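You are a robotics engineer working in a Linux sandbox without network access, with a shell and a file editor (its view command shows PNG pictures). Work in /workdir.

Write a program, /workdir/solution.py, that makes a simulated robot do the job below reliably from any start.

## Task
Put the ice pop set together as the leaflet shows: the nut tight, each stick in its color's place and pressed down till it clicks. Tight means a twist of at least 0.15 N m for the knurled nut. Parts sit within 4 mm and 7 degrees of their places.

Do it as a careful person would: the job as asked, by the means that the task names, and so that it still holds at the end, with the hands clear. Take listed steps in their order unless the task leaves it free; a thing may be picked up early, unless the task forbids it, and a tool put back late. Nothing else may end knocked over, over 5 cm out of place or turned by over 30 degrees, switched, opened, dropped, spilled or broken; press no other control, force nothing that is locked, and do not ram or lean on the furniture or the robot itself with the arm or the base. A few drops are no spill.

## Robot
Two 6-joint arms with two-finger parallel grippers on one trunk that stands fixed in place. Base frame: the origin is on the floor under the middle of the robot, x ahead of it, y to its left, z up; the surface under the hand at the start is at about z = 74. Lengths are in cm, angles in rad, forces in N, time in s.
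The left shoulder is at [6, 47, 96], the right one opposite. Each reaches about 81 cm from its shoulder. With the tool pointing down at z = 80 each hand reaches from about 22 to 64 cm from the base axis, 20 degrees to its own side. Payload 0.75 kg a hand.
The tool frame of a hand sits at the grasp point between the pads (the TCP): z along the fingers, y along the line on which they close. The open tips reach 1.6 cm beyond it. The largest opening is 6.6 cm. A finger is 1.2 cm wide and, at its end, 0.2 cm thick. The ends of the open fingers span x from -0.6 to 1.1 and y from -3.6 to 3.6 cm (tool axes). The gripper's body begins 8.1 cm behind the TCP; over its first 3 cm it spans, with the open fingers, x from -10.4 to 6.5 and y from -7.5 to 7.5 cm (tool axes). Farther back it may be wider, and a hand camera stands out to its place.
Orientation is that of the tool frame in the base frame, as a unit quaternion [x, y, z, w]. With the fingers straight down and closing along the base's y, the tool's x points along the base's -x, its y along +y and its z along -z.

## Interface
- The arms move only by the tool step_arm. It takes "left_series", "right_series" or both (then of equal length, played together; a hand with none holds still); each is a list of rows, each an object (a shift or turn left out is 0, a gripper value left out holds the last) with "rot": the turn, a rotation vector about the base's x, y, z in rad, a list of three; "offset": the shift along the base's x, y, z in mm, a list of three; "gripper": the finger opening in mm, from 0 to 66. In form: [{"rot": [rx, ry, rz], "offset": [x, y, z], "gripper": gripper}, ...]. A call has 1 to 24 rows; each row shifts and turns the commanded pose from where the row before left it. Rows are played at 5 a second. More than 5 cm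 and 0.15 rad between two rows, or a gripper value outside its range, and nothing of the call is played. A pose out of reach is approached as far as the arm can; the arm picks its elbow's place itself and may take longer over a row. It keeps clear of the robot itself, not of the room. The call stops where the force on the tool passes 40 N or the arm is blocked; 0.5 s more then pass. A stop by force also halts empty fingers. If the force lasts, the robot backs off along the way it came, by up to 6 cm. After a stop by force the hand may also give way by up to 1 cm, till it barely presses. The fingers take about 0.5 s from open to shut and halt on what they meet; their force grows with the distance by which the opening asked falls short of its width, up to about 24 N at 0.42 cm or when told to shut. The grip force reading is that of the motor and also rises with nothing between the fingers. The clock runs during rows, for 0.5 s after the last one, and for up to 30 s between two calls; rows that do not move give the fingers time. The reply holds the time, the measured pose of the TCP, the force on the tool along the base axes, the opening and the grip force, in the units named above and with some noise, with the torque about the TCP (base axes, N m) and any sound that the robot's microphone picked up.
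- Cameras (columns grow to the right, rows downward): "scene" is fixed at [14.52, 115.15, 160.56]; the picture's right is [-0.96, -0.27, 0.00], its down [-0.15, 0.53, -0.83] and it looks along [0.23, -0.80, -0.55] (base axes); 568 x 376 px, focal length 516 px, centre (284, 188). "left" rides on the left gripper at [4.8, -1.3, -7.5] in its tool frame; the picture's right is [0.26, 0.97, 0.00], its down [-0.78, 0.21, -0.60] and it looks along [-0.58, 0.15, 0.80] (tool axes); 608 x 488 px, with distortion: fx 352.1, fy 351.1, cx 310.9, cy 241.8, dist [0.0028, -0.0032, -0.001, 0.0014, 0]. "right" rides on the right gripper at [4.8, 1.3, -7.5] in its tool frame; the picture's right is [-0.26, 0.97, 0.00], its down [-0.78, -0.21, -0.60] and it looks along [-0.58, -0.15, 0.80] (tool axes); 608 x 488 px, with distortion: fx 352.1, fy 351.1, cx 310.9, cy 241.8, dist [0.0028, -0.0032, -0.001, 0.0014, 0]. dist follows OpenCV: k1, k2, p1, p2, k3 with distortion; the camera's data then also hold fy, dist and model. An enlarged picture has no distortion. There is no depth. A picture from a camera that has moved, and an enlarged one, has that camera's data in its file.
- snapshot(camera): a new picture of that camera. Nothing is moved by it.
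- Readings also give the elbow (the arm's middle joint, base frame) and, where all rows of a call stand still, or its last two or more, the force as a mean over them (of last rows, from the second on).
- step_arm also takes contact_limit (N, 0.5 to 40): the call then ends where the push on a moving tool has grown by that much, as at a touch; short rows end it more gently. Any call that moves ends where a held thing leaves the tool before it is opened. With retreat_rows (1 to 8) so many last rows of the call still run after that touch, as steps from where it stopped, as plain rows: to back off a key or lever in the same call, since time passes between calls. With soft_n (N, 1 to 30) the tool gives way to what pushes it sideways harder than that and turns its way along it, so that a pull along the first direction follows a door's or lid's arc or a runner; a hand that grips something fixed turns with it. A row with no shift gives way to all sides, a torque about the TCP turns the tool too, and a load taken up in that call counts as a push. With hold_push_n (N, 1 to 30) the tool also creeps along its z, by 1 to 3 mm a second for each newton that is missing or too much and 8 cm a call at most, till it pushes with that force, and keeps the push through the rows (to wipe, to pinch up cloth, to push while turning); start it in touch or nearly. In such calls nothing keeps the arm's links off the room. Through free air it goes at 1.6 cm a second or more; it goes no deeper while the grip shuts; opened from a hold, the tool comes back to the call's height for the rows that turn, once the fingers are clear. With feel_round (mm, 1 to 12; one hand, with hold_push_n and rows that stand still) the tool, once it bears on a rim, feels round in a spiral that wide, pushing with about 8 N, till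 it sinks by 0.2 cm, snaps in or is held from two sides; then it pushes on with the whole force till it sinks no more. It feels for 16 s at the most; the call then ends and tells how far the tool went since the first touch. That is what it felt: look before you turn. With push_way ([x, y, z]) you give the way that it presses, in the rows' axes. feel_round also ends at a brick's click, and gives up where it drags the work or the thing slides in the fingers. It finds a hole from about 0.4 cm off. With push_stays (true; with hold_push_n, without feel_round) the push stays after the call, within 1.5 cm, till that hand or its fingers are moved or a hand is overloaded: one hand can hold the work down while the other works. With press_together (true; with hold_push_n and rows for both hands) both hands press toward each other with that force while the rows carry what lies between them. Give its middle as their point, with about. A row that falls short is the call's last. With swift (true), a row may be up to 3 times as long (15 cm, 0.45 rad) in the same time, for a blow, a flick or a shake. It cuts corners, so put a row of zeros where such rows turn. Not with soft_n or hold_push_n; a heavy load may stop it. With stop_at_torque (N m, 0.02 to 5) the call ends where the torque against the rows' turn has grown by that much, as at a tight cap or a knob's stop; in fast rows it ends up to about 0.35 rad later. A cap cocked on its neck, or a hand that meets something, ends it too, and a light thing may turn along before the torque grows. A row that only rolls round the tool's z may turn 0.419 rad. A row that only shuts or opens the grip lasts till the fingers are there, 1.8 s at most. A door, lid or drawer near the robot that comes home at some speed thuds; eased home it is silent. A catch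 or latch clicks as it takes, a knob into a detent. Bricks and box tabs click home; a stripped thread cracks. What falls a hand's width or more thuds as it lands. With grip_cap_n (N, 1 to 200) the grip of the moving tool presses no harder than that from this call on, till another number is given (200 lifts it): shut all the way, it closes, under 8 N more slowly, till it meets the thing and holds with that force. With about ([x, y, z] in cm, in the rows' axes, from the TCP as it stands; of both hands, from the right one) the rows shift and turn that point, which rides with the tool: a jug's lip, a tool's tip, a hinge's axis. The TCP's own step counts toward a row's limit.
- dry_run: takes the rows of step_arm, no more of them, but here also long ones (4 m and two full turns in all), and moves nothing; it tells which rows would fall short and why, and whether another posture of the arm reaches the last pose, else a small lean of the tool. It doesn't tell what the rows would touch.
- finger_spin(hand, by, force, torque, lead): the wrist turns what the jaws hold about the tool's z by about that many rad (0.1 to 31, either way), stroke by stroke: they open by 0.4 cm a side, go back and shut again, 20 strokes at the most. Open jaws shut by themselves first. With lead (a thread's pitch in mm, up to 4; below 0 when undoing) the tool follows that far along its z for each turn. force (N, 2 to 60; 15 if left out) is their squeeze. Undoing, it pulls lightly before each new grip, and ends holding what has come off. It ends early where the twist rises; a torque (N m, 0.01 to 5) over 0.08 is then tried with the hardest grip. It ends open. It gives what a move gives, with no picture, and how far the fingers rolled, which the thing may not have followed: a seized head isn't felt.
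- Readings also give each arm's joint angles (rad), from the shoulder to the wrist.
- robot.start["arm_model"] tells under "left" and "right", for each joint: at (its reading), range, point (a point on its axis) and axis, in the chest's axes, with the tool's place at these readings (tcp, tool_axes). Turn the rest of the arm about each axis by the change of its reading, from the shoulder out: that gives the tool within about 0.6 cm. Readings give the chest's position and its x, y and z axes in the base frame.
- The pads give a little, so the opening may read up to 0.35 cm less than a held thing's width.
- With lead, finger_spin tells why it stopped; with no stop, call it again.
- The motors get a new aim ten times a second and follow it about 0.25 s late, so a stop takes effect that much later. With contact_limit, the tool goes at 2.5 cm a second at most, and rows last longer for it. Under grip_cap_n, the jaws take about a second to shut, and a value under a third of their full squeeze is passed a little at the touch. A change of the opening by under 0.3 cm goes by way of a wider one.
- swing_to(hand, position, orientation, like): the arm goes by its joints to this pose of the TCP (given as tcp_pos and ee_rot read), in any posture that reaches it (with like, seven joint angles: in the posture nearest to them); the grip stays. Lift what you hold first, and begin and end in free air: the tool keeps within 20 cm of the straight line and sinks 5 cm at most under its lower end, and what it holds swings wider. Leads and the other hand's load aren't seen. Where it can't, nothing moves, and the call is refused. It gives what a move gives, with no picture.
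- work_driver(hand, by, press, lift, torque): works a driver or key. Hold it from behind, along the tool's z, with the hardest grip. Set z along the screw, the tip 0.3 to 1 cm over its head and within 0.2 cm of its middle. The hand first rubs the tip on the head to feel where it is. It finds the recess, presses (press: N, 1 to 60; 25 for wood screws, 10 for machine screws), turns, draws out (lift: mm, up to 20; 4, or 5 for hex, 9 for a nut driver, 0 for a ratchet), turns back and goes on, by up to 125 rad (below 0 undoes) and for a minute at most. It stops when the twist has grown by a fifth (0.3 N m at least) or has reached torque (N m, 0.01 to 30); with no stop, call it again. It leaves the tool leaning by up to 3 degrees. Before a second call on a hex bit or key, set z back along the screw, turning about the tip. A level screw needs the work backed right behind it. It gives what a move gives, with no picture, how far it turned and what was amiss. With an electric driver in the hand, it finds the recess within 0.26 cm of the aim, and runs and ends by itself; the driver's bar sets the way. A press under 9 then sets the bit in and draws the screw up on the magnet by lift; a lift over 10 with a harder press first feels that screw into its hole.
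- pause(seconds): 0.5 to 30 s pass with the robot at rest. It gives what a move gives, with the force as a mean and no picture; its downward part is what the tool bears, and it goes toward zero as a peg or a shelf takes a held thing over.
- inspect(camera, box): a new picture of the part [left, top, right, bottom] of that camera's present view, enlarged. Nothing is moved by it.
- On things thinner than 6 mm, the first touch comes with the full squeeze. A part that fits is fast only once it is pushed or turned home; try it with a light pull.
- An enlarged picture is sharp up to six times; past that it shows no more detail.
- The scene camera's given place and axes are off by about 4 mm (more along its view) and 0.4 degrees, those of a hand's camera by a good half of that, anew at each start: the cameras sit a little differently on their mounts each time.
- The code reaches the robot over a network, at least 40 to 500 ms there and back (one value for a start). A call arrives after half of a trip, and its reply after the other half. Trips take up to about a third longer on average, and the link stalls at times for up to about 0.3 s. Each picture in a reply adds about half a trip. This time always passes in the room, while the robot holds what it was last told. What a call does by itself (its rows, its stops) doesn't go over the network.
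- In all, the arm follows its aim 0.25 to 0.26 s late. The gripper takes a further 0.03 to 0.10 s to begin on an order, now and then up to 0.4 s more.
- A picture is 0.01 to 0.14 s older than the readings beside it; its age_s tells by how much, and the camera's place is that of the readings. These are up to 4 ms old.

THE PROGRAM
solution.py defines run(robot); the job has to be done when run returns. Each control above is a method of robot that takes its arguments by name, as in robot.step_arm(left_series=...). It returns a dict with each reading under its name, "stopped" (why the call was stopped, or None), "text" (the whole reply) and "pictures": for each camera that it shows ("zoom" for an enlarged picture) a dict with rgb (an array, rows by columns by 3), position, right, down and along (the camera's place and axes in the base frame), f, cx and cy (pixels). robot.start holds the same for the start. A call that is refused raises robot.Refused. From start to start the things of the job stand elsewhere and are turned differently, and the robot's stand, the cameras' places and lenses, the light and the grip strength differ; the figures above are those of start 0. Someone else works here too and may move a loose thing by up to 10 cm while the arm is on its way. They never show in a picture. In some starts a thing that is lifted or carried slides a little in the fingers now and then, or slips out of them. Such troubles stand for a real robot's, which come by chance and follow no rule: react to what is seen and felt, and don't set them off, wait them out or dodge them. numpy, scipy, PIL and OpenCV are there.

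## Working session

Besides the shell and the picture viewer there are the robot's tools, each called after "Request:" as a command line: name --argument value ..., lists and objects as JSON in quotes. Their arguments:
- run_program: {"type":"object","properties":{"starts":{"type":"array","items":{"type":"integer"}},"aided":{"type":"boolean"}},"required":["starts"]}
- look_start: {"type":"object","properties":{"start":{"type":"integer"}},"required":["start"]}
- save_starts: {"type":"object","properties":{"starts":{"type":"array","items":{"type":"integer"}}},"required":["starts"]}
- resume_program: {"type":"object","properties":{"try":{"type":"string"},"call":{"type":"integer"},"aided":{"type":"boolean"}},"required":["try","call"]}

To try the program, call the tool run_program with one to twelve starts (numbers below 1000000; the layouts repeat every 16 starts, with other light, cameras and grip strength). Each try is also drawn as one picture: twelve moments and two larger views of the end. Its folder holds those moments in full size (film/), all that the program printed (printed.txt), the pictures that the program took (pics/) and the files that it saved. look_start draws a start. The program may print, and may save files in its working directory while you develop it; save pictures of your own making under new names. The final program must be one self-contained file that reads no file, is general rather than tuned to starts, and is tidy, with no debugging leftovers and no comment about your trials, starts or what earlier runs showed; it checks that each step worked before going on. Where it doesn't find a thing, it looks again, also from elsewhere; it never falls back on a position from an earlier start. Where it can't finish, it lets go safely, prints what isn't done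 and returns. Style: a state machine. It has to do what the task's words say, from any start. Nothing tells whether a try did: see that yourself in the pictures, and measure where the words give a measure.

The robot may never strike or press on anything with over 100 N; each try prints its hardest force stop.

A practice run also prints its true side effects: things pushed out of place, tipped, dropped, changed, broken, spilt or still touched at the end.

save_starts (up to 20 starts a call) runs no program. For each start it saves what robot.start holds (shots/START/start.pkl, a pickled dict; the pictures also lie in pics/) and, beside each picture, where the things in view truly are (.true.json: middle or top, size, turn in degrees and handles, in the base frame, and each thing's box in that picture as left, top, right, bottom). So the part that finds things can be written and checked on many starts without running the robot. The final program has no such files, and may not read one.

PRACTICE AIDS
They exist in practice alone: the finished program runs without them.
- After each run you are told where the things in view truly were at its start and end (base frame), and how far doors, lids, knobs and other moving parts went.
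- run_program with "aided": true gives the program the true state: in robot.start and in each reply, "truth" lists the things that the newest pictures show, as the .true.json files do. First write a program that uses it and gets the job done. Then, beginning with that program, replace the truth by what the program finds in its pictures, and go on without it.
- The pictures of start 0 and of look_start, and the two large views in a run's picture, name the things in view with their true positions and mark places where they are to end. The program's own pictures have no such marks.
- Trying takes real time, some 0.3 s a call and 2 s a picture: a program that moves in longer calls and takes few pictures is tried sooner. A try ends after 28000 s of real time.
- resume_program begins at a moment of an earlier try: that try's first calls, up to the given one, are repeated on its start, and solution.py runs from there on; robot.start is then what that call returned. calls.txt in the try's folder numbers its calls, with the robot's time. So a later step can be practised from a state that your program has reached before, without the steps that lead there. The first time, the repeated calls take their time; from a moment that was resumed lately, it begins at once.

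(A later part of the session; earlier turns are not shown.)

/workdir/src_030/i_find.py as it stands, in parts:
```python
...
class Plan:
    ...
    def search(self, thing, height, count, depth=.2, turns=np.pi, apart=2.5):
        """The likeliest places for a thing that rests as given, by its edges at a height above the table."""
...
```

```bash
cd /workdir && cat src/m_job.py
```

```text
# ---------------------------------------------------------------- the state machine

State = enum.Enum('State', 'CALIBRATE SURVEY STAND FRAME NUT SCREW TIGHTEN MOLDS STICKS CHECK RECOVER LEAVE DONE')
LEAFLET = ('blue', 'purple', 'pink', 'pink', 'purple', 'blue')
COUNTS = {STAND: 1, FRAME: 1, NUT: 1, MOLD: len(SLOTS), STICK: len(SLOTS), MOLD_BOARD: 1, STICK_BOARD: 1}
STROKE, SNUG, TIGHT, FIRM_TWIST, WRIST_FRICTION = 5.4, .1, .15, .35, .1
STICK_PUSHES = (18., 26.)
# The heights above the table at which a part may have come to lie.
FLOORS = (0., 2.7, 7.3, 10.5)
# A mold may lean toward or away from the hand's camera by more than its picture shows.
UNSEEN_TILTS = np.array([0, 0, -5, 5, -10, 10]) * DEG
# How the set may have slid or turned on the table under the hand's work.
SHOVES = [level(x, y, 0, yaw * DEG) for yaw in (0, -6, 6) for x in (0, -1.3, 1.3) for y in (0, -1.3, 1.3)]
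SHOVES += [turn(EZ * sign * yaw * DEG) for yaw in range(10, 91, 5) for sign in (-1, 1)]
MOST_TROUBLES, MOST_STEPS = 12, 150


def cheapest(choices):
    return min(choices, key=lambda choice: choice.cost, default=NO_CHOICE)


def sits(thing, seat, proud=.4):
    """Whether a thing is in this seat, either way round, or no more than so far above it."""
    off = inv(seat) @ thing.pose
    return (norm(off[:2, 3]) < .5 and abs(off[2, 3]) < proud and off[2, 2] > .98
            and (abs(off[0, 0]) > .98 or thing.shape is NUT))


def nearest_way(T, wanted):
    return min(both_ways(T), key=lambda way: norm(delta(way, wanted)[:3]))


def calibrate_arms(views, arms):
    """Learns from views of the table how the joints and the cameras truly sit."""
    calibration = Calibration(views, arms)
    calibration.by_texture()
    finder = Finder(views)
    plates = finder.stand() + finder.frame()
    molds = finder.upright_molds(COUNTS[MOLD])
    plates += finder.board(STICK_BOARD)
    for thing in plates + molds:
        x, y, z = thing.pose[:3, 3]
        z = z if thing in molds else TABLE + 1.95 * (thing.shape is FRAME)
        thing.pose = level(x, y, z, heading(thing.pose[:, 0]))
    calibration.by_shapes(plates + molds, [freedom(tilt=.03, height=.5 if t in molds else .01) for t in plates + molds])
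    for view in views:
        view.mask_fingers()


class Job:
    """Each state is a method that does one step and gives the next state."""

    def __init__(self, robot):
        self.rig = Rig(robot)
        self.left, self.right = self.rig.arms
        self.room = self.planner = self.hands = None
        self.done, self.missing, self.troubles, self.checks = set(), [], collections.Counter(), 0

    def run(self, state=State.CALIBRATE):
        for step in itertools.count():
            if state is State.DONE:
                return
            if step == MOST_STEPS:
                state = State.LEAVE
            CHECKPOINT(self, state) #DEBUG
            try:
                state = getattr(self, state.name.lower())()
            except Exception as trouble:
                print(f'{state.name}: {trouble}')
                NOTE('TROUBLE', trouble if isinstance(trouble, Trouble) else traceback.format_exc()) #DEBUG
                self.troubles[state] += 1
                if state is State.LEAVE:
                    state = State.LEAVE if self.troubles[state] < 3 else State.DONE
                elif self.troubles.total() > MOST_TROUBLES:
                    state = State.LEAVE
                else:
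                    state = State.RECOVER if self.room else State.CALIBRATE

    # ------------------------------------------------ what is where

    def all(self, shape):
        return [thing for thing in self.room.things if thing.shape is shape]

    def the(self, shape):
        if not self.all(shape):
            raise Trouble(f'the {NAMES[shape]} has not been found')
        return self.all(shape)[0]

    def seat(self, shape, slot=None):
        height = {FRAME: 0, NUT: FRAME_THICK, MOLD: FRAME_THICK - FLANGE_Z, STICK: FRAME_THICK - FLANGE_Z + MOLD_TOP}
        return self.the(STAND).pose @ shift(*((0, 0) if slot is None else SLOTS[slot]), POST_TOP + height[shape])

    def seated(self, shape, slot=None):
        """The part that is in its place, be it fast or not yet."""
        return next((thing for thing in self.all(shape)
                     if sits(thing, self.seat(shape, slot), .3 if shape is FRAME else 1.)
                     and thing.colour in (None, LEAFLET[slot or 0])), None)

    def assembled(self):
        parts = [self.the(STAND), self.seated(FRAME), self.seated(NUT)]
        parts += [self.seated(shape, slot) for shape in (MOLD, STICK) for slot in range(len(SLOTS))]
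        return [part for part in parts if part and part is not self.left.held]

    def loose(self, shape):
        assembled = self.assembled()
        return [thing for thing in self.all(shape) if thing not in assembled]

    def locate_set(self, views):
        """Corrects the place of the stand and of all that is on it."""
        parts = self.assembled()
        leader = self.the(FRAME if self.seated(FRAME) in parts else STAND)
        on_leader = [inv(leader.pose) @ part.pose for part in parts]
        self.hands.locate(leader, views, shoves=SHOVES,
                          riders=[part for part in parts if part in self.done and part is not leader])
        placed = righted(leader.pose)
        for part, T in zip(parts, on_leader):
            part.pose = placed @ T

    def survey_views(self):
        """Views of the whole table; each survey takes them from other places than the one before."""
        views, lap = [], self.troubles.total()
        aside = shift(*rot(EZ * 2.4 * lap) @ EX * 3 * bool(lap))
        for arm in self.rig.arms:
            if not arm.aim_known:
                arm.find_aim()
            arm.move(parking(arm), opening=WIDEST)
        for arm in self.rig.arms:
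            for T in survey_poses(arm):
                varied = aside @ T @ turn(EZ * .25 * np.sin(2. * lap))
                arm.move(varied if arm.reaches(varied) else T, pace=4.8)
                views.append(arm.look())
            arm.move(parking(arm))
        return views

    def find_set(self, views):
        """The stand and the parts that are done, wherever they have been moved together."""
        frame, parts = self.the(FRAME), [self.the(STAND), *self.done]
        on_frame = [inv(frame.pose) @ part.pose for part in parts]

        def fitted(guess):
            T = nearest_way(guess.pose, frame.pose)
            riders = [part.at(T @ on) for part, on in zip(parts, on_frame) if part is not frame]
            return fit(frame.at(T), views_of(guess.middle, views, 10), .8, freedom(tilt=.3, height=.2), riders)

        guesses = [frame] + Plan(views).search(frame.at(shift(z=TABLE + POST_TOP)), POST_TOP + FRAME_THICK, 4)
        seen = max(map(fitted, guesses), key=lambda thing: thing.score)
        NOTE('set', seen.score, delta(frame.pose, seen.pose) / [DEG, DEG, DEG, 1, 1, 1]) #DEBUG
        if seen.score < .38:
            self.done.clear()
            return []
        for part, on in zip(parts, on_frame):
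            part.pose = righted(seen.pose) @ on
        for slot in range(len(SLOTS)):
            top = self.seated(STICK, slot) or self.seated(MOLD, slot)
            if top in self.done:
                seen = fit(top, views_of(top.middle, views, 10), .5, freedom(1, 1, .2, .2), self.room.but(top))
                if seen.score < .38:
                    self.done.remove(top)
        return [self.the(STAND), *self.done]

    def take_stock(self, views, expected):
        """Checks the things that were known, searches for all others and maps the table."""
        known = self.find_set(views) if self.done else []
        for thing in [thing for thing in expected if thing not in known]:
            seen = fit(thing, views_of(thing.middle, views, 10), .5, freedom(tilt=3, height=.3),
                       [t for t in expected if t is not thing])
            NOTE('stock', thing.name, seen.score, seen.in_view) if seen.score < .6 else 0 #DEBUG
            if seen.score > .5 and (thing.shape.radius > 10 or can_rest(seen, known)):
                thing.pose = seen.pose
                known.append(thing)
        finder = Finder(views, known)

        def lacking(shape, colour=None):
            wanted = LEAFLET.count(colour) if colour else COUNTS[shape]
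            return wanted - sum(thing.shape is shape and thing.colour == colour for thing in finder.known)

        def search_around(*shapes):
            for thing in self.missing:
                if thing.shape in shapes and lacking(thing.shape, thing.colour):
                    finder.strayed(thing)

        self.missing += [thing for thing in expected if thing not in known]
        if lacking(STAND):
            finder.stand()
        if lacking(FRAME):
            finder.frame()
        search_around(STAND, FRAME)
        if lacking(MOLD):
            finder.upright_molds(lacking(MOLD))
        for board in (MOLD_BOARD, STICK_BOARD):
            if lacking(board):
                finder.board(board)
        Room(views, finder.known)
        for colour in sorted(set(LEAFLET)):
            if lacking(STICK, colour):
                finder.sticks(colour, lacking(STICK, colour))
        for floor in FLOORS:
            if lacking(NUT):
                finder.nut(floor)
            if lacking(MOLD):
                finder.fallen_molds(lacking(MOLD), floor)
        search_around(MOLD, STICK)
        self.missing = [thing for thing in self.missing if lacking(thing.shape, thing.colour)]
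        self.room = Room(views, sorted(finder.known, key=lambda thing: -thing.shape.radius))
        self.planner, self.hands = Planner(self.rig, self.room), Hands(self.rig, self.room)
        NOTE('things', len(finder.known)) #DEBUG

    def shift_aside(self, things, shunned=None, depth=2):
        """Lays one of these things where it is handier, or else one that is in its way; tells whether it did."""
        small = [thing for shape in (MOLD, STICK, NUT) for thing in self.loose(shape)]
        for (grasps, limit), ignored in itertools.product(((grasps_of, 13.), (skew_grasps_of, 50.)),
                                                          ([], small)[:depth]):
            choice = cheapest(self.planner.take(thing, self.rig.arms, grasps(thing.shape),
                                                self.planner.onto_table(thing, shunned), limit, ignored)
                              for thing in things)
            if choice.thing and not ignored:
                self.hands.pick(choice)
                self.hands.put_down(choice.arm, choice.place)
                return True
            if choice.thing:
                points, wanted = swept(approach(choice.thing.pose @ choice.grasp.tool, choice.way_in),
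                                       choice.grasp.opening)
                in_the_way = [thing for thing in small if thing is not choice.thing
                              and (thing.shape.distance(apply(inv(thing.pose), points)) < wanted).any()]
                if self.shift_aside(in_the_way, points, depth - 1):
                    return True
        return False

    def clear_track(self, stand, haul):
        """Takes away one thing that lies on the stand or where it is to be dragged; tells whether it did."""
        widened = STAND_OUTLINE + 1.5 * haul.any() * np.sign(STAND_OUTLINE)
        corners = np.vstack([apply(stand.pose, STAND_OUTLINE), apply(stand.pose, widened) + haul])
        track = spatial.Delaunay(corners[:, :2])
        in_the_way = [thing for shape in (MOLD, STICK, NUT) for thing in self.all(shape)
                      if track.find_simplex(apply(thing.pose, shape.cloud)[:, :2]).max() >= 0]
        return self.shift_aside(in_the_way, self.room.cells[track.find_simplex(self.room.cells) >= 0])

    def make_handy(self, shape):
        if not self.shift_aside([self.the(STAND)] if shape is STAND else self.loose(shape)):
            raise Trouble(f'no loose {NAMES[shape]} can be taken')

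    # ------------------------------------------------ states

    def calibrate(self):
        views = self.survey_views()
        calibrate_arms(views, self.rig.arms)
        self.take_stock(views, [])
        return State.STAND

    def survey(self):
        self.take_stock(self.survey_views(), self.room.things)
        return State.STAND

    def stand(self):
        """Sets the stand where the left hand can work on it from straight above."""
        stand, arm = self.the(STAND), self.left
        if self.seated(FRAME):
            return State.FRAME
        if abs(span(arm, stand.middle) - EASY_SPAN) < 11 and apply(stand.pose, STAND_OUTLINE)[:, 2].max() < TABLE + .6:
            return State.STAND if self.clear_track(stand, np.zeros(3)) else State.FRAME
        choice = self.planner.take(stand, [arm], grasps_of(STAND), self.planner.onto_table(stand), 20.)
        farthest = LIFTING_SPAN - self.troubles[State.STAND]
        if not choice.thing:
            farthest = min(farthest, span(arm, stand.middle) - 3)
        haul = self.planner.haul(stand, arm, farthest)
        if self.clear_track(stand, haul):
            return State.STAND
        if not choice.thing:
            tug = self.planner.take(stand, self.rig.arms, tugs(), self.planner.along(stand, haul), 20.)
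            if tug.thing:
                self.hands.drag(tug)
            else:
                self.make_handy(STAND)
            return State.STAND
        self.hands.seize(choice)
        NOTE('haul', haul, span(arm, stand.middle)) #DEBUG
        if haul.any():
            arm.move(pose(None, haul + EZ * .5) @ arm.tool, pace=1.)
        arm.move(shift(z=4) @ arm.tool, pace=1.)
        if arm.opening < choice.grasp.width / 2:
            self.hands.lay_down(arm)
            raise Trouble('the stand has slid in the fingers')
        self.hands.inspect_load(arm)
        self.hands.put_down(arm, choice.place)
        return State.STAND

    def frame(self):
        frame, arm = self.the(FRAME), self.left
        if self.seated(FRAME):
            self.done.add(frame)
            return State.NUT
        choice = self.planner.take(frame, [arm], grasps_by(FRAME, 'middle'),
                                   self.planner.into(frame, [self.seat(FRAME)], 5), 15.)
        if not choice.thing:
            self.make_handy(FRAME)
            return State.FRAME
        views = []
        for back in (7., 0.):
            self.hands.travel(arm, shift(z=5) @ choice.place @ choice.grasp.tool @ shift(x=back), WIDEST)
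            views.append(arm.look())

        def sight(view):
            self.hands.locate(self.the(STAND), [view], .5, freedom(.1, .15, .3, .02))
            return nearest_way(self.seat(FRAME), choice.place)

        self.locate_set(views)
        self.hands.pick(choice)
        self.hands.travel(arm, self.hands.holding_at(arm, nearest_way(self.seat(FRAME), choice.place), 4))
        place = self.hands.put_on_pins(arm, sight, STUD_TOP - POST_TOP + .35, [(.85, 1.2), (-.3, .25)])
        self.hands.let_go(arm)
        frame.pose = place
        self.locate_set([arm.look()])
        return State.FRAME

    def over_stud(self, wrist):
        """The nut's seat, turned so that the left hand holds the nut there with its last joint at this angle."""
        seat = self.seat(NUT)
        return seat @ turn(EZ * (self.left.link.inverse(seat @ BY_TOP.tool)[5] - wrist))

    def sight_stud(self, view):
        self.locate_set([view])
        stud = fit(Thing(STUD, self.over_stud(-STROKE / 2)), [view], .25, freedom(.1, .1, .1, .03),
                   self.all(NUT) + self.all(FRAME))
        NOTE('stud', stud.score, (stud.pose - self.seat(NUT))[:3, 3]) #DEBUG
        return stud.pose

    def nut(self):
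        nut, arm = self.the(NUT), self.left
        if self.seated(NUT):
            return State.MOLDS if nut in self.done else State.SCREW
        nut.pose = righted(nut.pose)
        choice = self.planner.take(nut, [arm], grasps_by(NUT, 'top'), lambda *_: (0, self.seat(NUT)))
        if not choice.thing:
            self.make_handy(NUT)
            return State.NUT
        self.hands.pick(choice)
        arm.in_hand = arm.in_hand @ choice.grasp.tool @ inv(BY_TOP.tool)
        self.hands.travel(arm, self.hands.holding_at(arm, self.over_stud(-STROKE / 2), 5.5))
        place = self.hands.put_on_pins(arm, self.sight_stud, STUD_TOP - POST_TOP - FRAME_THICK + .35, [(.35, .7)])
        arm.roll(STROKE, stop_at_torque=SNUG)
        NOTE('nut started', self.hands.offset(arm, place), arm.read('ft_force'), arm.twist) #DEBUG
        self.hands.let_go(arm)
        nut.pose = shift(z=.5) @ place
        return State.SCREW

    def take_nut(self, wrist):
        """Takes the nut on its stud, with the last joint at this angle and the fingertips well above the frame."""
        arm = self.left
        if norm(arm.tool[:3, 3] - self.the(NUT).middle) > 2.2:
            self.hands.travel(arm, self.over_stud(wrist) @ BY_TOP.tool @ shift(z=-3), BY_TOP.opening)
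        self.locate_set([arm.look()])
        goal = self.over_stud(wrist) @ BY_TOP.tool @ shift(z=-.25)
        if norm(delta(goal, arm.tool)[3:]) > .5:
            arm.move(goal, pace=1.)
        arm.settle(goal, tolerance=.1)
        if abs(arm.grip(0) - BY_TOP.width) > .3:
            raise Trouble('the nut is not on its stud')

    def screw(self):
        """Runs the nut down stroke by stroke; a light push keeps the stand from turning along."""
        arm = self.left
        for _ in range(12):
            self.take_nut(-STROKE / 2)
            arm.bear_down(10)
            free = arm.roll(STROKE, .4, stop_at_torque=SNUG)
            NOTE('stroke', free, arm.q[5], (arm.tool - self.seat(NUT))[:3, 3], arm.read('ft_force'), arm.twist) #DEBUG
            if not free:
                self.hands.let_go(arm)
                return State.TIGHTEN
            arm.ease_off()
            arm.grip(BY_TOP.opening)
            arm.roll(-STROKE)
        raise Trouble('the nut does not run down')

    def tighten(self):
        """Sees that the nut is down on the frame, and turns it in small steps till it takes a firm twist.

        The twist counts only as long as the fingertips are off the frame.
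        """
        arm, nut = self.left, self.the(NUT)
        views = [arm.look()]
        self.locate_set(views)
        seen = max((fit(nut.at(shift(z=z) @ self.seat(NUT)), views, .3, freedom(.1, 1, .02, .3)) for z in (0, .4, .8)),
                   key=lambda thing: thing.score)
        NOTE('nut height', seen.score, delta(self.seat(NUT), seen.pose)[3:], keep=[seen]) #DEBUG
        if seen.score < .3:
            raise Trouble('the nut is not on its stud')
        nut.pose, twists = seen.pose, [0, 0]
        if not sits(nut, self.seat(NUT), .3):
            return State.SCREW
        self.take_nut(-1.)
        arm.bear_down(15)
        while len(twists) < 40 and np.mean(twists[-2:]) < FIRM_TWIST:
            arm.roll(.03 if twists[-1] > TIGHT else .07)
            if (arm.tool - self.seat(NUT))[2, 3] < FINGER_TIP + .15:
                break
            twists.append(arm.twist)
        NOTE('tighten', np.array(twists), arm.read('ft_force'), (arm.tool - self.seat(NUT))[2, 3] - FINGER_TIP) #DEBUG
        arm.roll(-.03)
        arm.ease_off()
        self.hands.let_go(arm)
        twist = np.mean(sorted(twists)[-3:])
        if twist < TIGHT + WRIST_FRICTION:
            return State.SCREW
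        print(f'The nut has taken a twist of {twist:.2f} N m.')
        self.done.add(nut)
        return State.MOLDS

    def bring_over(self, place, height):
        """Carries the left hand's load over a place in the set, looks at both and gives the corrected place."""
        arm, on_stand = self.left, inv(self.the(STAND).pose) @ place
        if height:
            self.hands.travel(arm, self.hands.holding_at(arm, place, height))
        self.locate_set([self.hands.inspect_load(arm)])
        return self.the(STAND).pose @ on_stand

    def molds(self):
        arm, choice = self.left, NO_CHOICE
        self.done.update(part for part in self.assembled() if part.shape is MOLD)
        seats = [self.seat(MOLD, slot) for slot in range(len(SLOTS)) if not self.seated(MOLD, slot)]
        if not seats:
            return State.STICKS
        for mold in self.loose(MOLD):
            choice = cheapest([choice, self.planner.take(mold, [arm], grasps_by(MOLD, 'neck'),
                                                         self.planner.into(mold, seats, 10), min(choice.cost, 9.))])
        if not choice.thing:
            self.make_handy(MOLD)
            return State.MOLDS
        self.hands.pick(choice)
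        place = choice.place
        for tilt in UNSEEN_TILTS:
            place = self.bring_over(place, 10)
            arm.in_hand = between_pads(turn(EY * tilt)) @ arm.in_hand
            self.hands.lower(arm, place, 7., .2)
            if self.hands.sink(arm, place, 4.5, 2.):
                self.hands.lower(arm, place, 2., .1, EZ * FLANGE_Z)
                if self.hands.sink(arm, place, -.1):
                    self.hands.let_go(arm, 1.)
                    choice.thing.pose = place
                    self.hands.locate(choice.thing, [arm.look()], reach=.4)
                    choice.thing.pose = place
                    return State.MOLDS
        raise Trouble('the mold does not go into its slot')

    def sticks(self):
        arm, choice = self.left, NO_CHOICE
        waiting = [slot for slot in range(len(SLOTS)) if self.seated(STICK, slot) not in self.done]
        if not waiting:
            return State.CHECK
        for slot in waiting:
            if self.seated(STICK, slot):
                return self.press_again(slot)

        def into_mold(stick):
            return self.planner.into(stick,
                                     [self.seat(STICK, slot) for slot in waiting if LEAFLET[slot] == stick.colour], 7)

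        for stick in self.loose(STICK):
            for hand, grasps, sequel in ((arm, grasps_by(STICK, 'handle'), into_mold(stick)),
                                         (self.right, grasps_of(STICK), self.planner.hand_over)):
                choice = cheapest([choice, self.planner.take(stick, [hand], grasps, sequel, min(choice.cost, 9.))])
        if not choice.thing:
            self.make_handy(STICK)
            return State.STICKS
        stick, place = choice.thing, choice.place
        self.hands.pick(choice)
        if choice.arm is not arm:
            self.change_hands(choice.place)
            _, place = into_mold(stick)(arm, grasp_in(arm), np.inf)
            if place is None:
                raise Trouble('the mold is out of reach')
        place, self.rig.snapped = self.bring_over(place, 7), False
        self.hands.lower(arm, place, 6., .2, EZ * BLADE_END)
        for peck, force in zip(PECKS, np.linspace(*STICK_PUSHES, 9)):
            stick.DBG = place #DEBUG
            trim = self.hands.poise(arm, place, .8, peck)
            if self.hands.press_home(arm, [trim, -EZ * .18, -EZ * .18], force):
                self.hands.let_go(arm)
                stick.pose = place
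                self.done.add(stick)
                return State.STICKS
            arm.move(shift(z=2.5) @ arm.tool, pace=1.)
            place = self.bring_over(place, 0)
        raise Trouble('the stick does not click')

    def change_hands(self, meeting):
        """Passes a stick from the right hand to the left; if it has slid on the way, the meeting is planned anew."""
        for _ in range(3):
            if meeting is None:
                break
            place, taking = meeting
            if self.hands.hold_out(self.right, place):
                return self.hands.pass_over(taking)
            _, meeting = self.planner.hand_over(self.right, grasp_in(self.right), 15.)
        raise Trouble('the stick cannot be passed on as it is held')

    def press_again(self, slot):
        """Presses on a stick that stands in its mold but may not be home."""
        stick = self.seated(STICK, slot)
        place = nearest_way(self.seat(STICK, slot), stick.pose)
        choice = self.planner.take(stick, [self.left], grasps_by(STICK, 'handle'), self.planner.into(stick, [place], 0))
        if not choice.thing:
            raise Trouble('the stick cannot be taken')
        self.hands.seize(choice)
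        stick.DBG = place #DEBUG
        self.rig.snapped = False
        try:
            self.hands.press_home(self.left, [], np.mean(STICK_PUSHES))
        finally:
            self.hands.let_go(self.left)
        stick.pose = place
        self.done.add(stick)
        return State.STICKS

    def check(self):
        """Looks the finished set over from all sides."""
        views = self.hands.look_around(self.left, self.the(NUT).middle, 4, 21.)
        self.locate_set(views)
        self.checks += 1
        for part in self.assembled()[2:]:
            seen = fit(part, views, .6, freedom(3, 3, .3, .3), self.room.but(part))
            NOTE('check', part.name, seen.score, seen.in_view, delta(part.pose, seen.pose) / [DEG, DEG, DEG, 1, 1, 1]) #DEBUG
            if seen.score < (.15 if part.shape is MOLD else .4):
                self.done.discard(part)
                raise Trouble(f'a {part.name} has left its place')
            if part.shape is STICK and not sits(seen, part.pose, .25):
                self.done.discard(part)
        return State.STICKS if self.lacks() and self.checks < 3 else State.LEAVE

    def lacks(self):
        """What is not done, in words."""
        count = collections.Counter(part.shape for part in self.done)
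        goals = ((FRAME, 'the frame is not on the stand'), (NUT, 'the nut is not tight'),
                 (MOLD, '{} of the molds not in the frame'), (STICK, '{} of the sticks not pressed home'))
        return [words.format(COUNTS[shape] - count[shape]) for shape, words in goals if count[shape] < COUNTS[shape]]

    def recover(self):
        """Empties and parks both hands, so that the table can be looked over anew."""
        self.empty_hands(self.troubles[State.RECOVER] % 3 < 2)
        return State.SURVEY

    def leave(self):
        if self.room:
            self.empty_hands(not self.troubles[State.LEAVE])
        return State.DONE

    def empty_hands(self, by_plan):
        """Parks the hands; a load is put down first, on a spot chosen for it or else right below."""
        for arm in self.rig.arms:
            if arm.held and (arm.grip(0) < EMPTY or (arm is self.left and arm.held is self.right.held)):
                arm.held.pose, arm.held = arm.tool @ arm.in_hand, None
            if not arm.held:
                if norm(arm.tool[:3, 3] - parking(arm)[:3, 3]) > 4:
                    self.hands.let_go(arm, .6)
                self.hands.park(arm)
        for arm in self.rig.arms:
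            if arm.held and by_plan:
                _, place = self.planner.onto_table(arm.held)(arm, grasp_in(arm), np.inf)
                self.hands.put_down(arm, arm.taken_from if place is None else place)
            elif arm.held:
                self.hands.lay_down(arm)
            self.hands.park(arm)


def run(robot):
    job = Job(robot)
    job.run()
    print('Not done: ' + '; '.join(job.lacks()) if job.lacks() else 'The ice pop set is put together.')
```

```bash
cd /workdir && for r in runs/02[4-9]_* runs/030_*; do [ -f $r/trace.txt ] && grep -h "locate frame" $r/trace.txt | awk -v r=$r '{print r, $0}'; done > /tmp/loc.txt; wc -l /tmp/loc.txt; head -3 /tmp/loc.txt; python - <<'E'
import re
rows=[]
for l in open('/tmp/loc.txt'):
    m=re.search(r'locate frame None ([\d.]+) ([\d.]+) (.*)',l)
    if m: rows.append((float(m[1]),float(m[2]),l.split()[0],m[3]))
rows.sort()
for r in rows[:30]: print(r)
E
for r in runs/02[4-9]_* runs/030_*; do [ -f $r/trace.txt ] && grep -h " load stick\| load mold\| load nut" $r/trace.txt | awk -v r=$r '{print r, $0}'; done > /tmp/ld.txt; python - <<'E'
import re
rows=[]
for l in open('/tmp/ld.txt'):
    m=re.search(r'load (\w+) ([\d.]+) ([\d.]+) (.*)',l)
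    if m: rows.append((float(m[2]),float(m[3]),m[1],l.split()[0],m[4]))
rows.sort()
print(len(rows))
for r in rows[:25]: print(r)
E
```

```text
1058 /tmp/loc.txt
runs/024_start32 [205] locate frame 0.84 84.24 [-0.12  0.02 -0.    0.02  0.01  0.03]
runs/024_start32 [222] locate frame 0.76 77.92 [0.1  0.   0.02 0.02 0.03 0.04]
runs/024_start32 [256] locate frame 0.70 70.40 [ 0.02 -0.04  0.11 -0.    0.05 -0.02]
1871
(0.0, 0.0, 'stick', 'runs/030_start76', '[0. 0. 0. 0. 0. 0.] 0.18')
(0.12, 1.94, 'stick', 'runs/030_start76', '[ 0.11 -1.67  0.04 -0.08  0.19 -0.04] 0.18')
(0.18, 10.85, 'stick', 'runs/024_start37', '[-0.22 -2.43 -0.34  2.31 -0.03  0.23] 1.10')
(0.2, 2.29, 'stick', 'runs/030_start76', '[-5.71 -1.13  0.11 -0.05  0.23 -0.12] 0.18')
(0.22, 7.16, 'stick', 'runs/024_start37', '[  0.84 -69.05   1.16  -0.6    0.1   -1.55] 1.10')
(0.36, 1.99, 'stick', 'runs/024_start39', '[ 0.2  -1.54  0.15  0.01 -0.    0.  ] 0.23')
(0.4, 2.03, 'stick', 'runs/029_start63', '[ 0.19 -1.37  0.02 -0.02 -0.   -0.04] 0.22')
(0.43, 2.32, 'stick', 'runs/030_start76', '[ 0.75 -1.17 -0.08 -0.02 -0.02  0.01] 0.19')
(0.43, 2.56, 'stick', 'runs/025_start46', '[ 1.45  4.   -0.45  0.01 -0.04  0.23] 0.20')
(0.44, 2.32, 'stick', 'runs/024_start38', '[ 1.8   0.15 -0.02 -0.03 -0.02  0.16] 0.20')
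(0.44, 2.57, 'stick', 'runs/025_start46', '[ 1.   -1.71 -0.65 -0.04 -0.01 -0.06] 0.20')
(0.45, 2.19, 'stick', 'runs/030_start73', '[ 0.46 -0.31  0.44 -0.02  0.    0.03] 0.21')
(0.45, 3.88, 'stick', 'runs/024_start39', '[ 0.11 -0.33 -0.36 -0.03  0.04  0.03] 0.19')
(0.45, 4.86, 'stick', 'runs/030_start79', '[-1.87 -0.56  0.48 -0.5  -0.    0.09] 1.00')
(0.45, 12.43, 'stick', 'runs/026_start53', '[ 3.44 -0.47  1.06 -0.04 -0.06  0.08] 0.19')
(0.46, 2.05, 'stick', 'runs/025_start44', '[-0.06  1.42 -0.04  0.07  0.    0.03] 0.18')
(0.46, 10.63, 'stick', 'runs/029_start70', '[-0.48  0.76  0.19  0.25  0.05  0.05] 1.08')
(0.47, 2.44, 'stick', 'runs/030_start73', '[ 0.4  -1.54  0.14 -0.09  0.01 -0.13] 0.24')
(0.47, 7.31, 'stick', 'runs/024_start37', '[ 0.25 -7.51 -0.42 -1.11 -0.03 -0.04] 1.11')
(0.48, 1.52, 'stick', 'runs/025_start50', '[ 0.31 -0.46  0.51  0.04  0.01  0.08] 0.20')
(0.48, 1.77, 'stick', 'runs/030_start73', '[ 0.47  0.49  0.2  -0.07  0.   -0.02] 0.18')
(0.48, 1.78, 'stick', 'runs/025_start47', '[ 0.91 -0.2   0.46 -0.02  0.01  0.05] 0.21')
(0.48, 1.95, 'stick', 'runs/030_start77', '[-0.16 -1.07 -0.01 -0.08  0.02 -0.07] 0.17')
(0.48, 2.03, 'stick', 'runs/030_start79', '[ 0.21 -0.08  0.01  0.01 -0.01  0.02] 0.19')
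(0.48, 5.51, 'stick', 'runs/024_start32', '[-0.27  0.14 -0.54  0.07 -0.02 -0.  ] 1.00')
```

```bash
cd /workdir && cat src/g_fit.py && grep -n "TROUBLE" -B6 -A3 runs/030_start76/trace.txt | cut -c1-220 | head -90
```

```text
# ---------------------------------------------------------------- fitting shapes to pictures

class Thing:
    """A shape at a pose in the base frame."""

    def __init__(self, shape, T, colour=None):
        self.name, self.shape, self.pose, self.colour = NAMES[shape], shape, T, colour
        self.score = self.in_view = 0.

    def at(self, T):
        return Thing(self.shape, T, self.colour)

    @property
    def middle(self):
        return apply(self.pose, self.shape.middle)

    def hides(self, eye, points):
        rays = points - eye
        near = norm(np.cross(rays, self.middle - eye), axis=1) < self.shape.radius * norm(rays, axis=1)
        if near.any():
            back = inv(self.pose)
            near[near] = self.shape.hides(apply(back, eye), apply(back, points[near]))
        return near


class Edges:
    """The steps in a picture that lie across a thing's edges, within some reach of where they are expected."""

    def __init__(self, view, thing, reach, others):
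        self.view = view
        shape, C = thing.shape, view.pose
        to_camera = inv(C) @ thing.pose
        index, _ = shape.seen_edges(inv(to_camera)[:3, 3], thing.colour is None)
        local = apply(to_camera, shape.point[index])
        index = index[view.sees(view.pixels(local)) & (local[:, 2] > 1)]
        for other in others:
            index = index[~other.hides(C[:3, 3], apply(thing.pose, shape.point[index]) * .995 + C[:3, 3] * .005)]
        self.points = shape.point[index]
        if len(index) < 6:
            self.points = self.points[:0]
            return
        local = apply(to_camera, self.points)
        pixels = view.pixels(local)
        self.zoom = view.f / local[:, 2]

        def in_picture(directions):
            return (view.pixels(local + directions @ to_camera[:3, :3].T * .001) - pixels) / .001

        along = in_picture(shape.tangent[index])
        stretch = norm(along, axis=1) + 1e-9
        along /= stretch[:, None]
        self.normal = along[:, ::-1] * [1, -1]
        outward = (self.normal * in_picture(shape.face_a[index] + shape.face_b[index])).sum(1)
        self.normal[outward < 0] *= -1
        self.weight = shape.length[index] * np.minimum(stretch / self.zoom, 1)
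        span = int(np.clip(reach * np.median(self.zoom), 4, 70))
        steps = np.arange(-span - 2, span + 3)
        line = pixels[:, None] + steps[:, None] * self.normal[:, None]
        a, b = (view.sample(view.smooth, line + side * along[:, None]) for side in (1, -1))
        slope = norm((a + b)[:, 2:] - (a + b)[:, :-2], axis=2) / 4
        before, here, after = slope[:, :-2], slope[:, 1:-1], slope[:, 2:]
        clean = (np.maximum(here - norm(a - b, axis=2)[:, 2:-2] / 2, 0) / (3.5 if shape in (STICK, NUT) else 6)) ** 1.5
        strength = clean / (clean + 1) * ((here > before) & (here >= after) & view.sees(line[:, 2:-2]))
        if thing.colour:
            tint = view.sample(view.tint(thing.colour), line) / 255
            inner, outer = ndimage.maximum_filter1d(tint, 3)[:, :-4], ndimage.minimum_filter1d(tint, 5)[:, 4:]
            strength *= np.clip((inner - outer) / .4, .4 * inner, 1)
        offset = steps[2:-2] + np.clip((before - after) / (2 * (before + after - 2 * here) - 1e-6), -.5, .5)
        best = np.argsort(-strength, axis=1)[:, :5]
        self.strength = np.take_along_axis(strength, best, 1)
        self.found = np.take_along_axis(offset, best, 1) + (pixels * self.normal).sum(1, keepdims=True)

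    def expected(self, to_camera):
        return (self.view.pixels(apply(to_camera, self.points)) * self.normal).sum(1)

    def match(self, T, slack):
        """For each edge point: the step nearby, how well it matches and the spread of its place in pixels."""
        spread = np.hypot(slack * self.zoom, 1.)
        expected = self.expected(inv(self.view.pose) @ T)
        off = self.found - expected[:, None]
        likely = self.strength * np.exp(-.5 * (off / spread[:, None]) ** 2)
        return expected + (likely ** 2 * off).sum(1) / ((likely ** 2).sum(1) + 1e-9), likely.max(1), spread

    def equations(self, T, slack, pivot):
        """Normal equations for a turn about the pivot and a shift, along the base's axes."""
        found, likely, spread = self.match(T, slack)
        C = self.view.pose
        local = apply(inv(C) @ T, self.points)
        pull = np.c_[self.normal, -(self.normal * local[:, :2]).sum(1) / local[:, 2]] * self.zoom[:, None] @ C[:3, :3].T
        J = np.c_[np.cross(apply(T, self.points) - pivot, pull), pull]
        w = likely * self.weight / spread ** 2 * min(2., 60 / self.weight.sum())
        return J.T @ (J * w[:, None]), J.T @ (w * (found - self.expected(inv(C) @ T)))


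def edges_of(thing, views, reach, others=()):
    return [e for e in (Edges(view, thing, reach, others) for view in views) if len(e.points)]


def freedom(tilt=20., yaw=20., level=3., height=3.):
    """How far a fit may stray from its first guess: in degrees and cm."""
    return np.array([tilt * DEG, tilt * DEG, yaw * DEG, level, level, height])


FREE, RESTING = freedom(), freedom(tilt=.3, height=.06)


def fit(thing, views, reach, free=FREE, others=(), axes=np.eye(3), riders=()):
    """The thing moved to where its edges match the views best, with the share that matches as its score.

    Riders are things, each with its pose on this one, whose edges count too.
    """
    thing, anchor = thing.at(thing.pose), thing.pose @ pose(None, thing.shape.middle)
    both = np.kron(np.eye(2), axes)
    prior = both @ np.diag(free ** -2.) @ both.T
    while True:
        group = {thing: np.eye(4), **{rider.at(thing.pose @ on): on for rider, on in riders}}
        edges = {part: edges_of(part, views, reach, [t for t in (*others, *group) if t is not part]) for part in group}
        for slack in np.geomspace(reach / 2, reach / 5, 5):
            centred = thing.pose @ pose(None, thing.shape.middle)
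            sums = [e.equations(thing.pose @ on, slack, thing.middle) for part, on in group.items()
                    for e in edges[part]]
            step = np.linalg.solve(prior + sum(H for H, _ in sums),
                                   prior @ delta(centred, anchor) + sum(b for _, b in sums))
            thing.pose = moved(centred, step) @ pose(None, -thing.shape.middle)
        if reach < .3:
            break
        reach = max(reach / 2, .25)
    rate(thing, edges[thing])
    return thing


def rate(thing, edges):
    """Notes how much of the thing's edges is in view, in cm, and which share of them the pictures bear out."""
    thing.in_view = sum(e.weight.sum() for e in edges)
    thing.score = sum(e.match(thing.pose, .07)[1] @ e.weight for e in edges) / (thing.in_view + 1.)
    return thing.score


def support(thing, view):
    """How many cm of a picture's edges a thing accounts for, each counted once, less a fifth of its own edges."""
    total = 0.
    for e in edges_of(thing, [view], .25):
        found, likely, _ = e.match(thing.pose, .07)
        pixels = view.project(apply(thing.pose, e.points))
        spots = pixels + (found - (pixels * e.normal).sum(1))[:, None] * e.normal
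        apart = (spots - spots[:, None]) / e.zoom[:, None, None]
        same = (np.abs((apart * e.normal[:, None]).sum(2)) < .04) * np.maximum(2 - 4 * norm(apart, axis=2), 0)
        claims = np.maximum(same @ (e.weight * (likely > .15)), 1)
        total += (likely / claims - .2) @ e.weight
    return total


def views_of(point, views, count):
    """The nearest views that have this point in sight."""
    seeing = [v for v in views if v.sees(v.project(point[None]))[0] and (point - v.pose[:3, 3]) @ v.pose[:3, 2] > 1]
    return sorted(seeing, key=lambda v: norm(v.pose[:3, 3] - point))[:count]


251-[589] STATE STICKS clock 995.90 cpu 105.75 MB 316
252-[589] seize stick blue [35.48 10.16 76.73] right blade 0.30 tilt 19.44 then 60.00 cost 1.87 [0.  0.  3.5]
253-[591] locate stick blue 0.74 12.65 [-0.02 -0.04 -7.51  0.14 -0.32 -0.  ]
254-[596] grip stick blade 0.30 0.18 [ 0.08 -0.12  0.06 -0.06 -0.02  0.04]
255-[598] load at first 0.00
256-[598] load stick 0.12 1.94 [ 0.11 -1.67  0.04 -0.08  0.19 -0.04] 0.18
257:[598] TROUBLE the stick is not in the fingers as it should be
258-[598] STATE RECOVER clock 1010.50 cpu 109.65 MB 316
259-[605] load at first 0.00
260-[605] load stick 0.20 2.29 [-5.71 -1.13  0.11 -0.05  0.23 -0.12] 0.18
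261:[605] TROUBLE the stick is not in the fingers as it should be
262-[605] STATE RECOVER clock 1026.30 cpu 110.90 MB 316
263-[608] load at first 0.00
264-[608] load stick 0.00 0 [0. 0. 0. 0. 0. 0.] 0.18
265:[608] TROUBLE the stick is not in the fingers as it should be
266-[608] STATE RECOVER clock 1032.30 cpu 112.11 MB 316
267-[615] STATE SURVEY clock 1047.20 cpu 112.18 MB 316
268-[697] set 0.66 [-0.12 -0.1  -0.24 -0.04  0.01 -0.05]
```

```bash
cd /workdir && python - <<'E'
import re
rows=[]
for l in open('/tmp/loc.txt'):
    m=re.search(r'locate frame ([\d.]+) ([\d.]+) (.*)',l)
    if m: rows.append((float(m[1]),float(m[2]),l.split()[0],l.split()[1],m[3]))
rows.sort()
for r in rows[:40]: print(r)
E
grep -h "shoved" runs/0*/trace.txt | head -20; grep "frame is not where" -B2 runs/0*/trace.txt | cut -c1-200 | grep "locate frame"
```

```text
(0.0, 0.0, 'runs/025_start46', '[407]', '[-0.02  0.01 -0.43  0.05  0.13 -0.  ]')
(0.0, 0.0, 'runs/029_start62', '[538]', '[0. 0. 0. 0. 0. 0.]')
(0.16, 57.23, 'runs/029_start67', '[568]', '[-0.   -0.06  0.46  0.4  -0.02  0.03]')
(0.28, 12.95, 'runs/024_start37', '[711]', '[ 0.1   0.11  0.01 -0.37  0.67  0.02]')
(0.29, 8.36, 'runs/024_start38', '[506]', '[ 0.01  0.02 -2.43 -0.19  0.15  0.01]')
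(0.37, 17.2, 'runs/029_start63', '[683]', '[-0.21  0.03  0.   -0.   -0.01  0.02]')
(0.38, 84.68, 'runs/026_start48', '[182]', '[-0.3   0.01 -2.19 -0.32 -0.25 -0.05]')
(0.39, 15.9, 'runs/030_start73', '[829]', '[-0.16  0.19 -0.01 -0.04 -0.06  0.03]')
(0.43, 61.34, 'runs/030_start73', '[404]', '[ 0.03 -0.1   0.19  0.06 -0.03  0.03]')
(0.47, 12.68, 'runs/029_start63', '[673]', '[-0.14  0.2  -0.62 -0.02  0.15 -0.01]')
(0.48, 10.94, 'runs/024_start38', '[490]', '[0.15 0.23 0.46 0.04 0.06 0.03]')
(0.51, 21.85, 'runs/026_start52', '[639]', '[-0.36  0.39 -0.2  -0.12 -0.02  0.  ]')
(0.52, 8.19, 'runs/029_start62', '[672]', '[ 0.22 -0.04  0.3   0.    0.04  0.01]')
(0.52, 9.47, 'runs/026_start51', '[546]', '[ 0.02  0.21  0.2  -0.01  0.05  0.04]')
(0.52, 13.42, 'runs/024_start39', '[732]', '[-0.11 -0.04  0.36  0.04 -0.02  0.  ]')
(0.52, 17.62, 'runs/030_start73', '[966]', '[-0.2   0.34  0.27  0.   -0.15  0.1 ]')
(0.52, 183.76, 'runs/026_start51', '[886]', '[-0.02  0.46 -0.07  0.05  0.05  0.1 ]')
(0.53, 6.32, 'runs/026_start55', '[427]', '[-0.05  0.12  0.34  0.06 -0.05 -0.05]')
(0.53, 9.47, 'runs/024_start35', '[602]', '[-0.25  0.03  0.77  0.05  0.07  0.01]')
(0.53, 60.55, 'runs/030_start73', '[516]', '[ 0.2  -0.09  0.17  0.02 -0.03 -0.02]')
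(0.54, 14.76, 'runs/029_start70', '[500]', '[ 0.05  0.37 -0.92 -0.09 -0.18 -0.14]')
(0.54, 39.12, 'runs/026_start53', '[596]', '[-0.17  0.1   0.81 -0.12 -0.06 -0.04]')
(0.55, 8.38, 'runs/029_start70', '[486]', '[-0.12 -0.    0.12 -0.01 -0.04  0.01]')
(0.55, 10.47, 'runs/029_start70', '[475]', '[-0.22 -0.04  0.18  0.02  0.03  0.08]')
(0.56, 17.27, 'runs/025_start41', '[743]', '[ 0.09  0.1  -0.63  0.    0.01  0.03]')
(0.56, 51.47, 'runs/025_start50', '[580]', '[-0.06 -0.19 -0.05 -0.05  0.08 -0.09]')
(0.57, 9.93, 'runs/024_start40', '[428]', '[-0.12  0.15 -0.59 -0.01  0.1  -0.02]')
(0.57, 12.79, 'runs/024_start35', '[714]', '[-0.04  0.08  0.11  0.02 -0.01  0.06]')
(0.57, 13.06, 'runs/029_start71', '[641]', '[-0.17 -0.08  0.45  0.02 -0.09  0.05]')
(0.57, 14.05, 'runs/029_start62', '[667]', '[ 0.12  0.03 -0.03 -0.02 -0.03 -0.01]')
(0.57, 14.22, 'runs/029_start72', '[622]', '[-0.08 -0.12 -1.26 -0.09  0.06 -0.03]')
(0.57, 17.36, 'runs/025_start50', '[614]', '[-0.09 -0.03  0.07  0.01 -0.07 -0.01]')
(0.57, 51.06, 'runs/030_start76', '[569]', '[-0.23  0.14 -0.12  0.27  0.12 -0.19]')
(0.57, 59.31, 'runs/025_start50', '[371]', '[-0.04 -0.13 -0.26  0.01  0.01  0.  ]')
(0.58, 4.32, 'runs/024_start35', '[831]', '[-0.19  0.12  0.32 -0.03  0.03  0.03]')
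(0.58, 20.71, 'runs/029_start63', '[814]', '[-0.45  0.07 -0.52 -0.05  0.05  0.02]')
(0.58, 50.73, 'runs/029_start69', '[740]', '[-0.26 -0.22 -0.94 -0.05  0.04  0.02]')
(0.58, 52.02, 'runs/025_start44', '[523]', '[ 0.17  0.04  0.02  0.   -0.02 -0.06]')
(0.58, 57.84, 'runs/030_start75', '[354]', '[-0.11 -0.18 -0.29  0.01  0.03  0.06]')
(0.59, 13.94, 'runs/030_start75', '[401]', '[ 0.22 -0.03  0.54 -0.01 -0.03  0.01]')
[510] shoved 0.31 0.74
[556] shoved 0.50 0.60
[466] shoved 0.31 0.73
runs/014_start0/trace.txt-[178] locate frame 0.15 86.23 [-0.05 -0.   -3.2   0.23 -0.52  0.  ]
runs/014_start1/trace.txt-[152] locate frame 0.18 89.80 [ 0.05 -0.02  0.42  0.23 -0.52  0.01]
runs/014_start10/trace.txt-[175] locate frame 0.07 64.41 [-0.    0.    3.    0.42  0.36 -0.  ]
runs/014_start11/trace.txt-[188] locate frame 0.13 86.02 [ 0.04  0.01 -1.6   0.04 -0.08 -0.  ]
runs/014_start3/trace.txt-[226] locate frame 0.09 95.37 [ 0.01  0.01  2.01  0.02 -0.25  0.  ]
runs/016_start5/trace.txt-[369] locate frame 0.12 82.50 [-0.19  0.   90.    0.53  0.22 -0.02]
runs/024_start37/trace.txt-[711] locate frame 0.28 12.95 [ 0.1   0.11  0.01 -0.37  0.67  0.02]
runs/024_start38/trace.txt-[506] locate frame 0.29 8.36 [ 0.01  0.02 -2.43 -0.19  0.15  0.01]
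runs/026_start48/trace.txt-[182] locate frame 0.38 84.68 [-0.3   0.01 -2.19 -0.32 -0.25 -0.05]
runs/029_start63/trace.txt-[683] locate frame 0.37 17.20 [-0.21  0.03  0.   -0.   -0.01  0.02]
runs/029_start67/trace.txt-[568] locate frame 0.16 57.23 [-0.   -0.06  0.46  0.4  -0.02  0.03]
runs/030_start73/trace.txt-[404] locate frame 0.43 61.34 [ 0.03 -0.1   0.19  0.06 -0.03  0.03]
runs/030_start73/trace.txt-[829] locate frame 0.39 15.90 [-0.16  0.19 -0.01 -0.04 -0.06  0.03]
```

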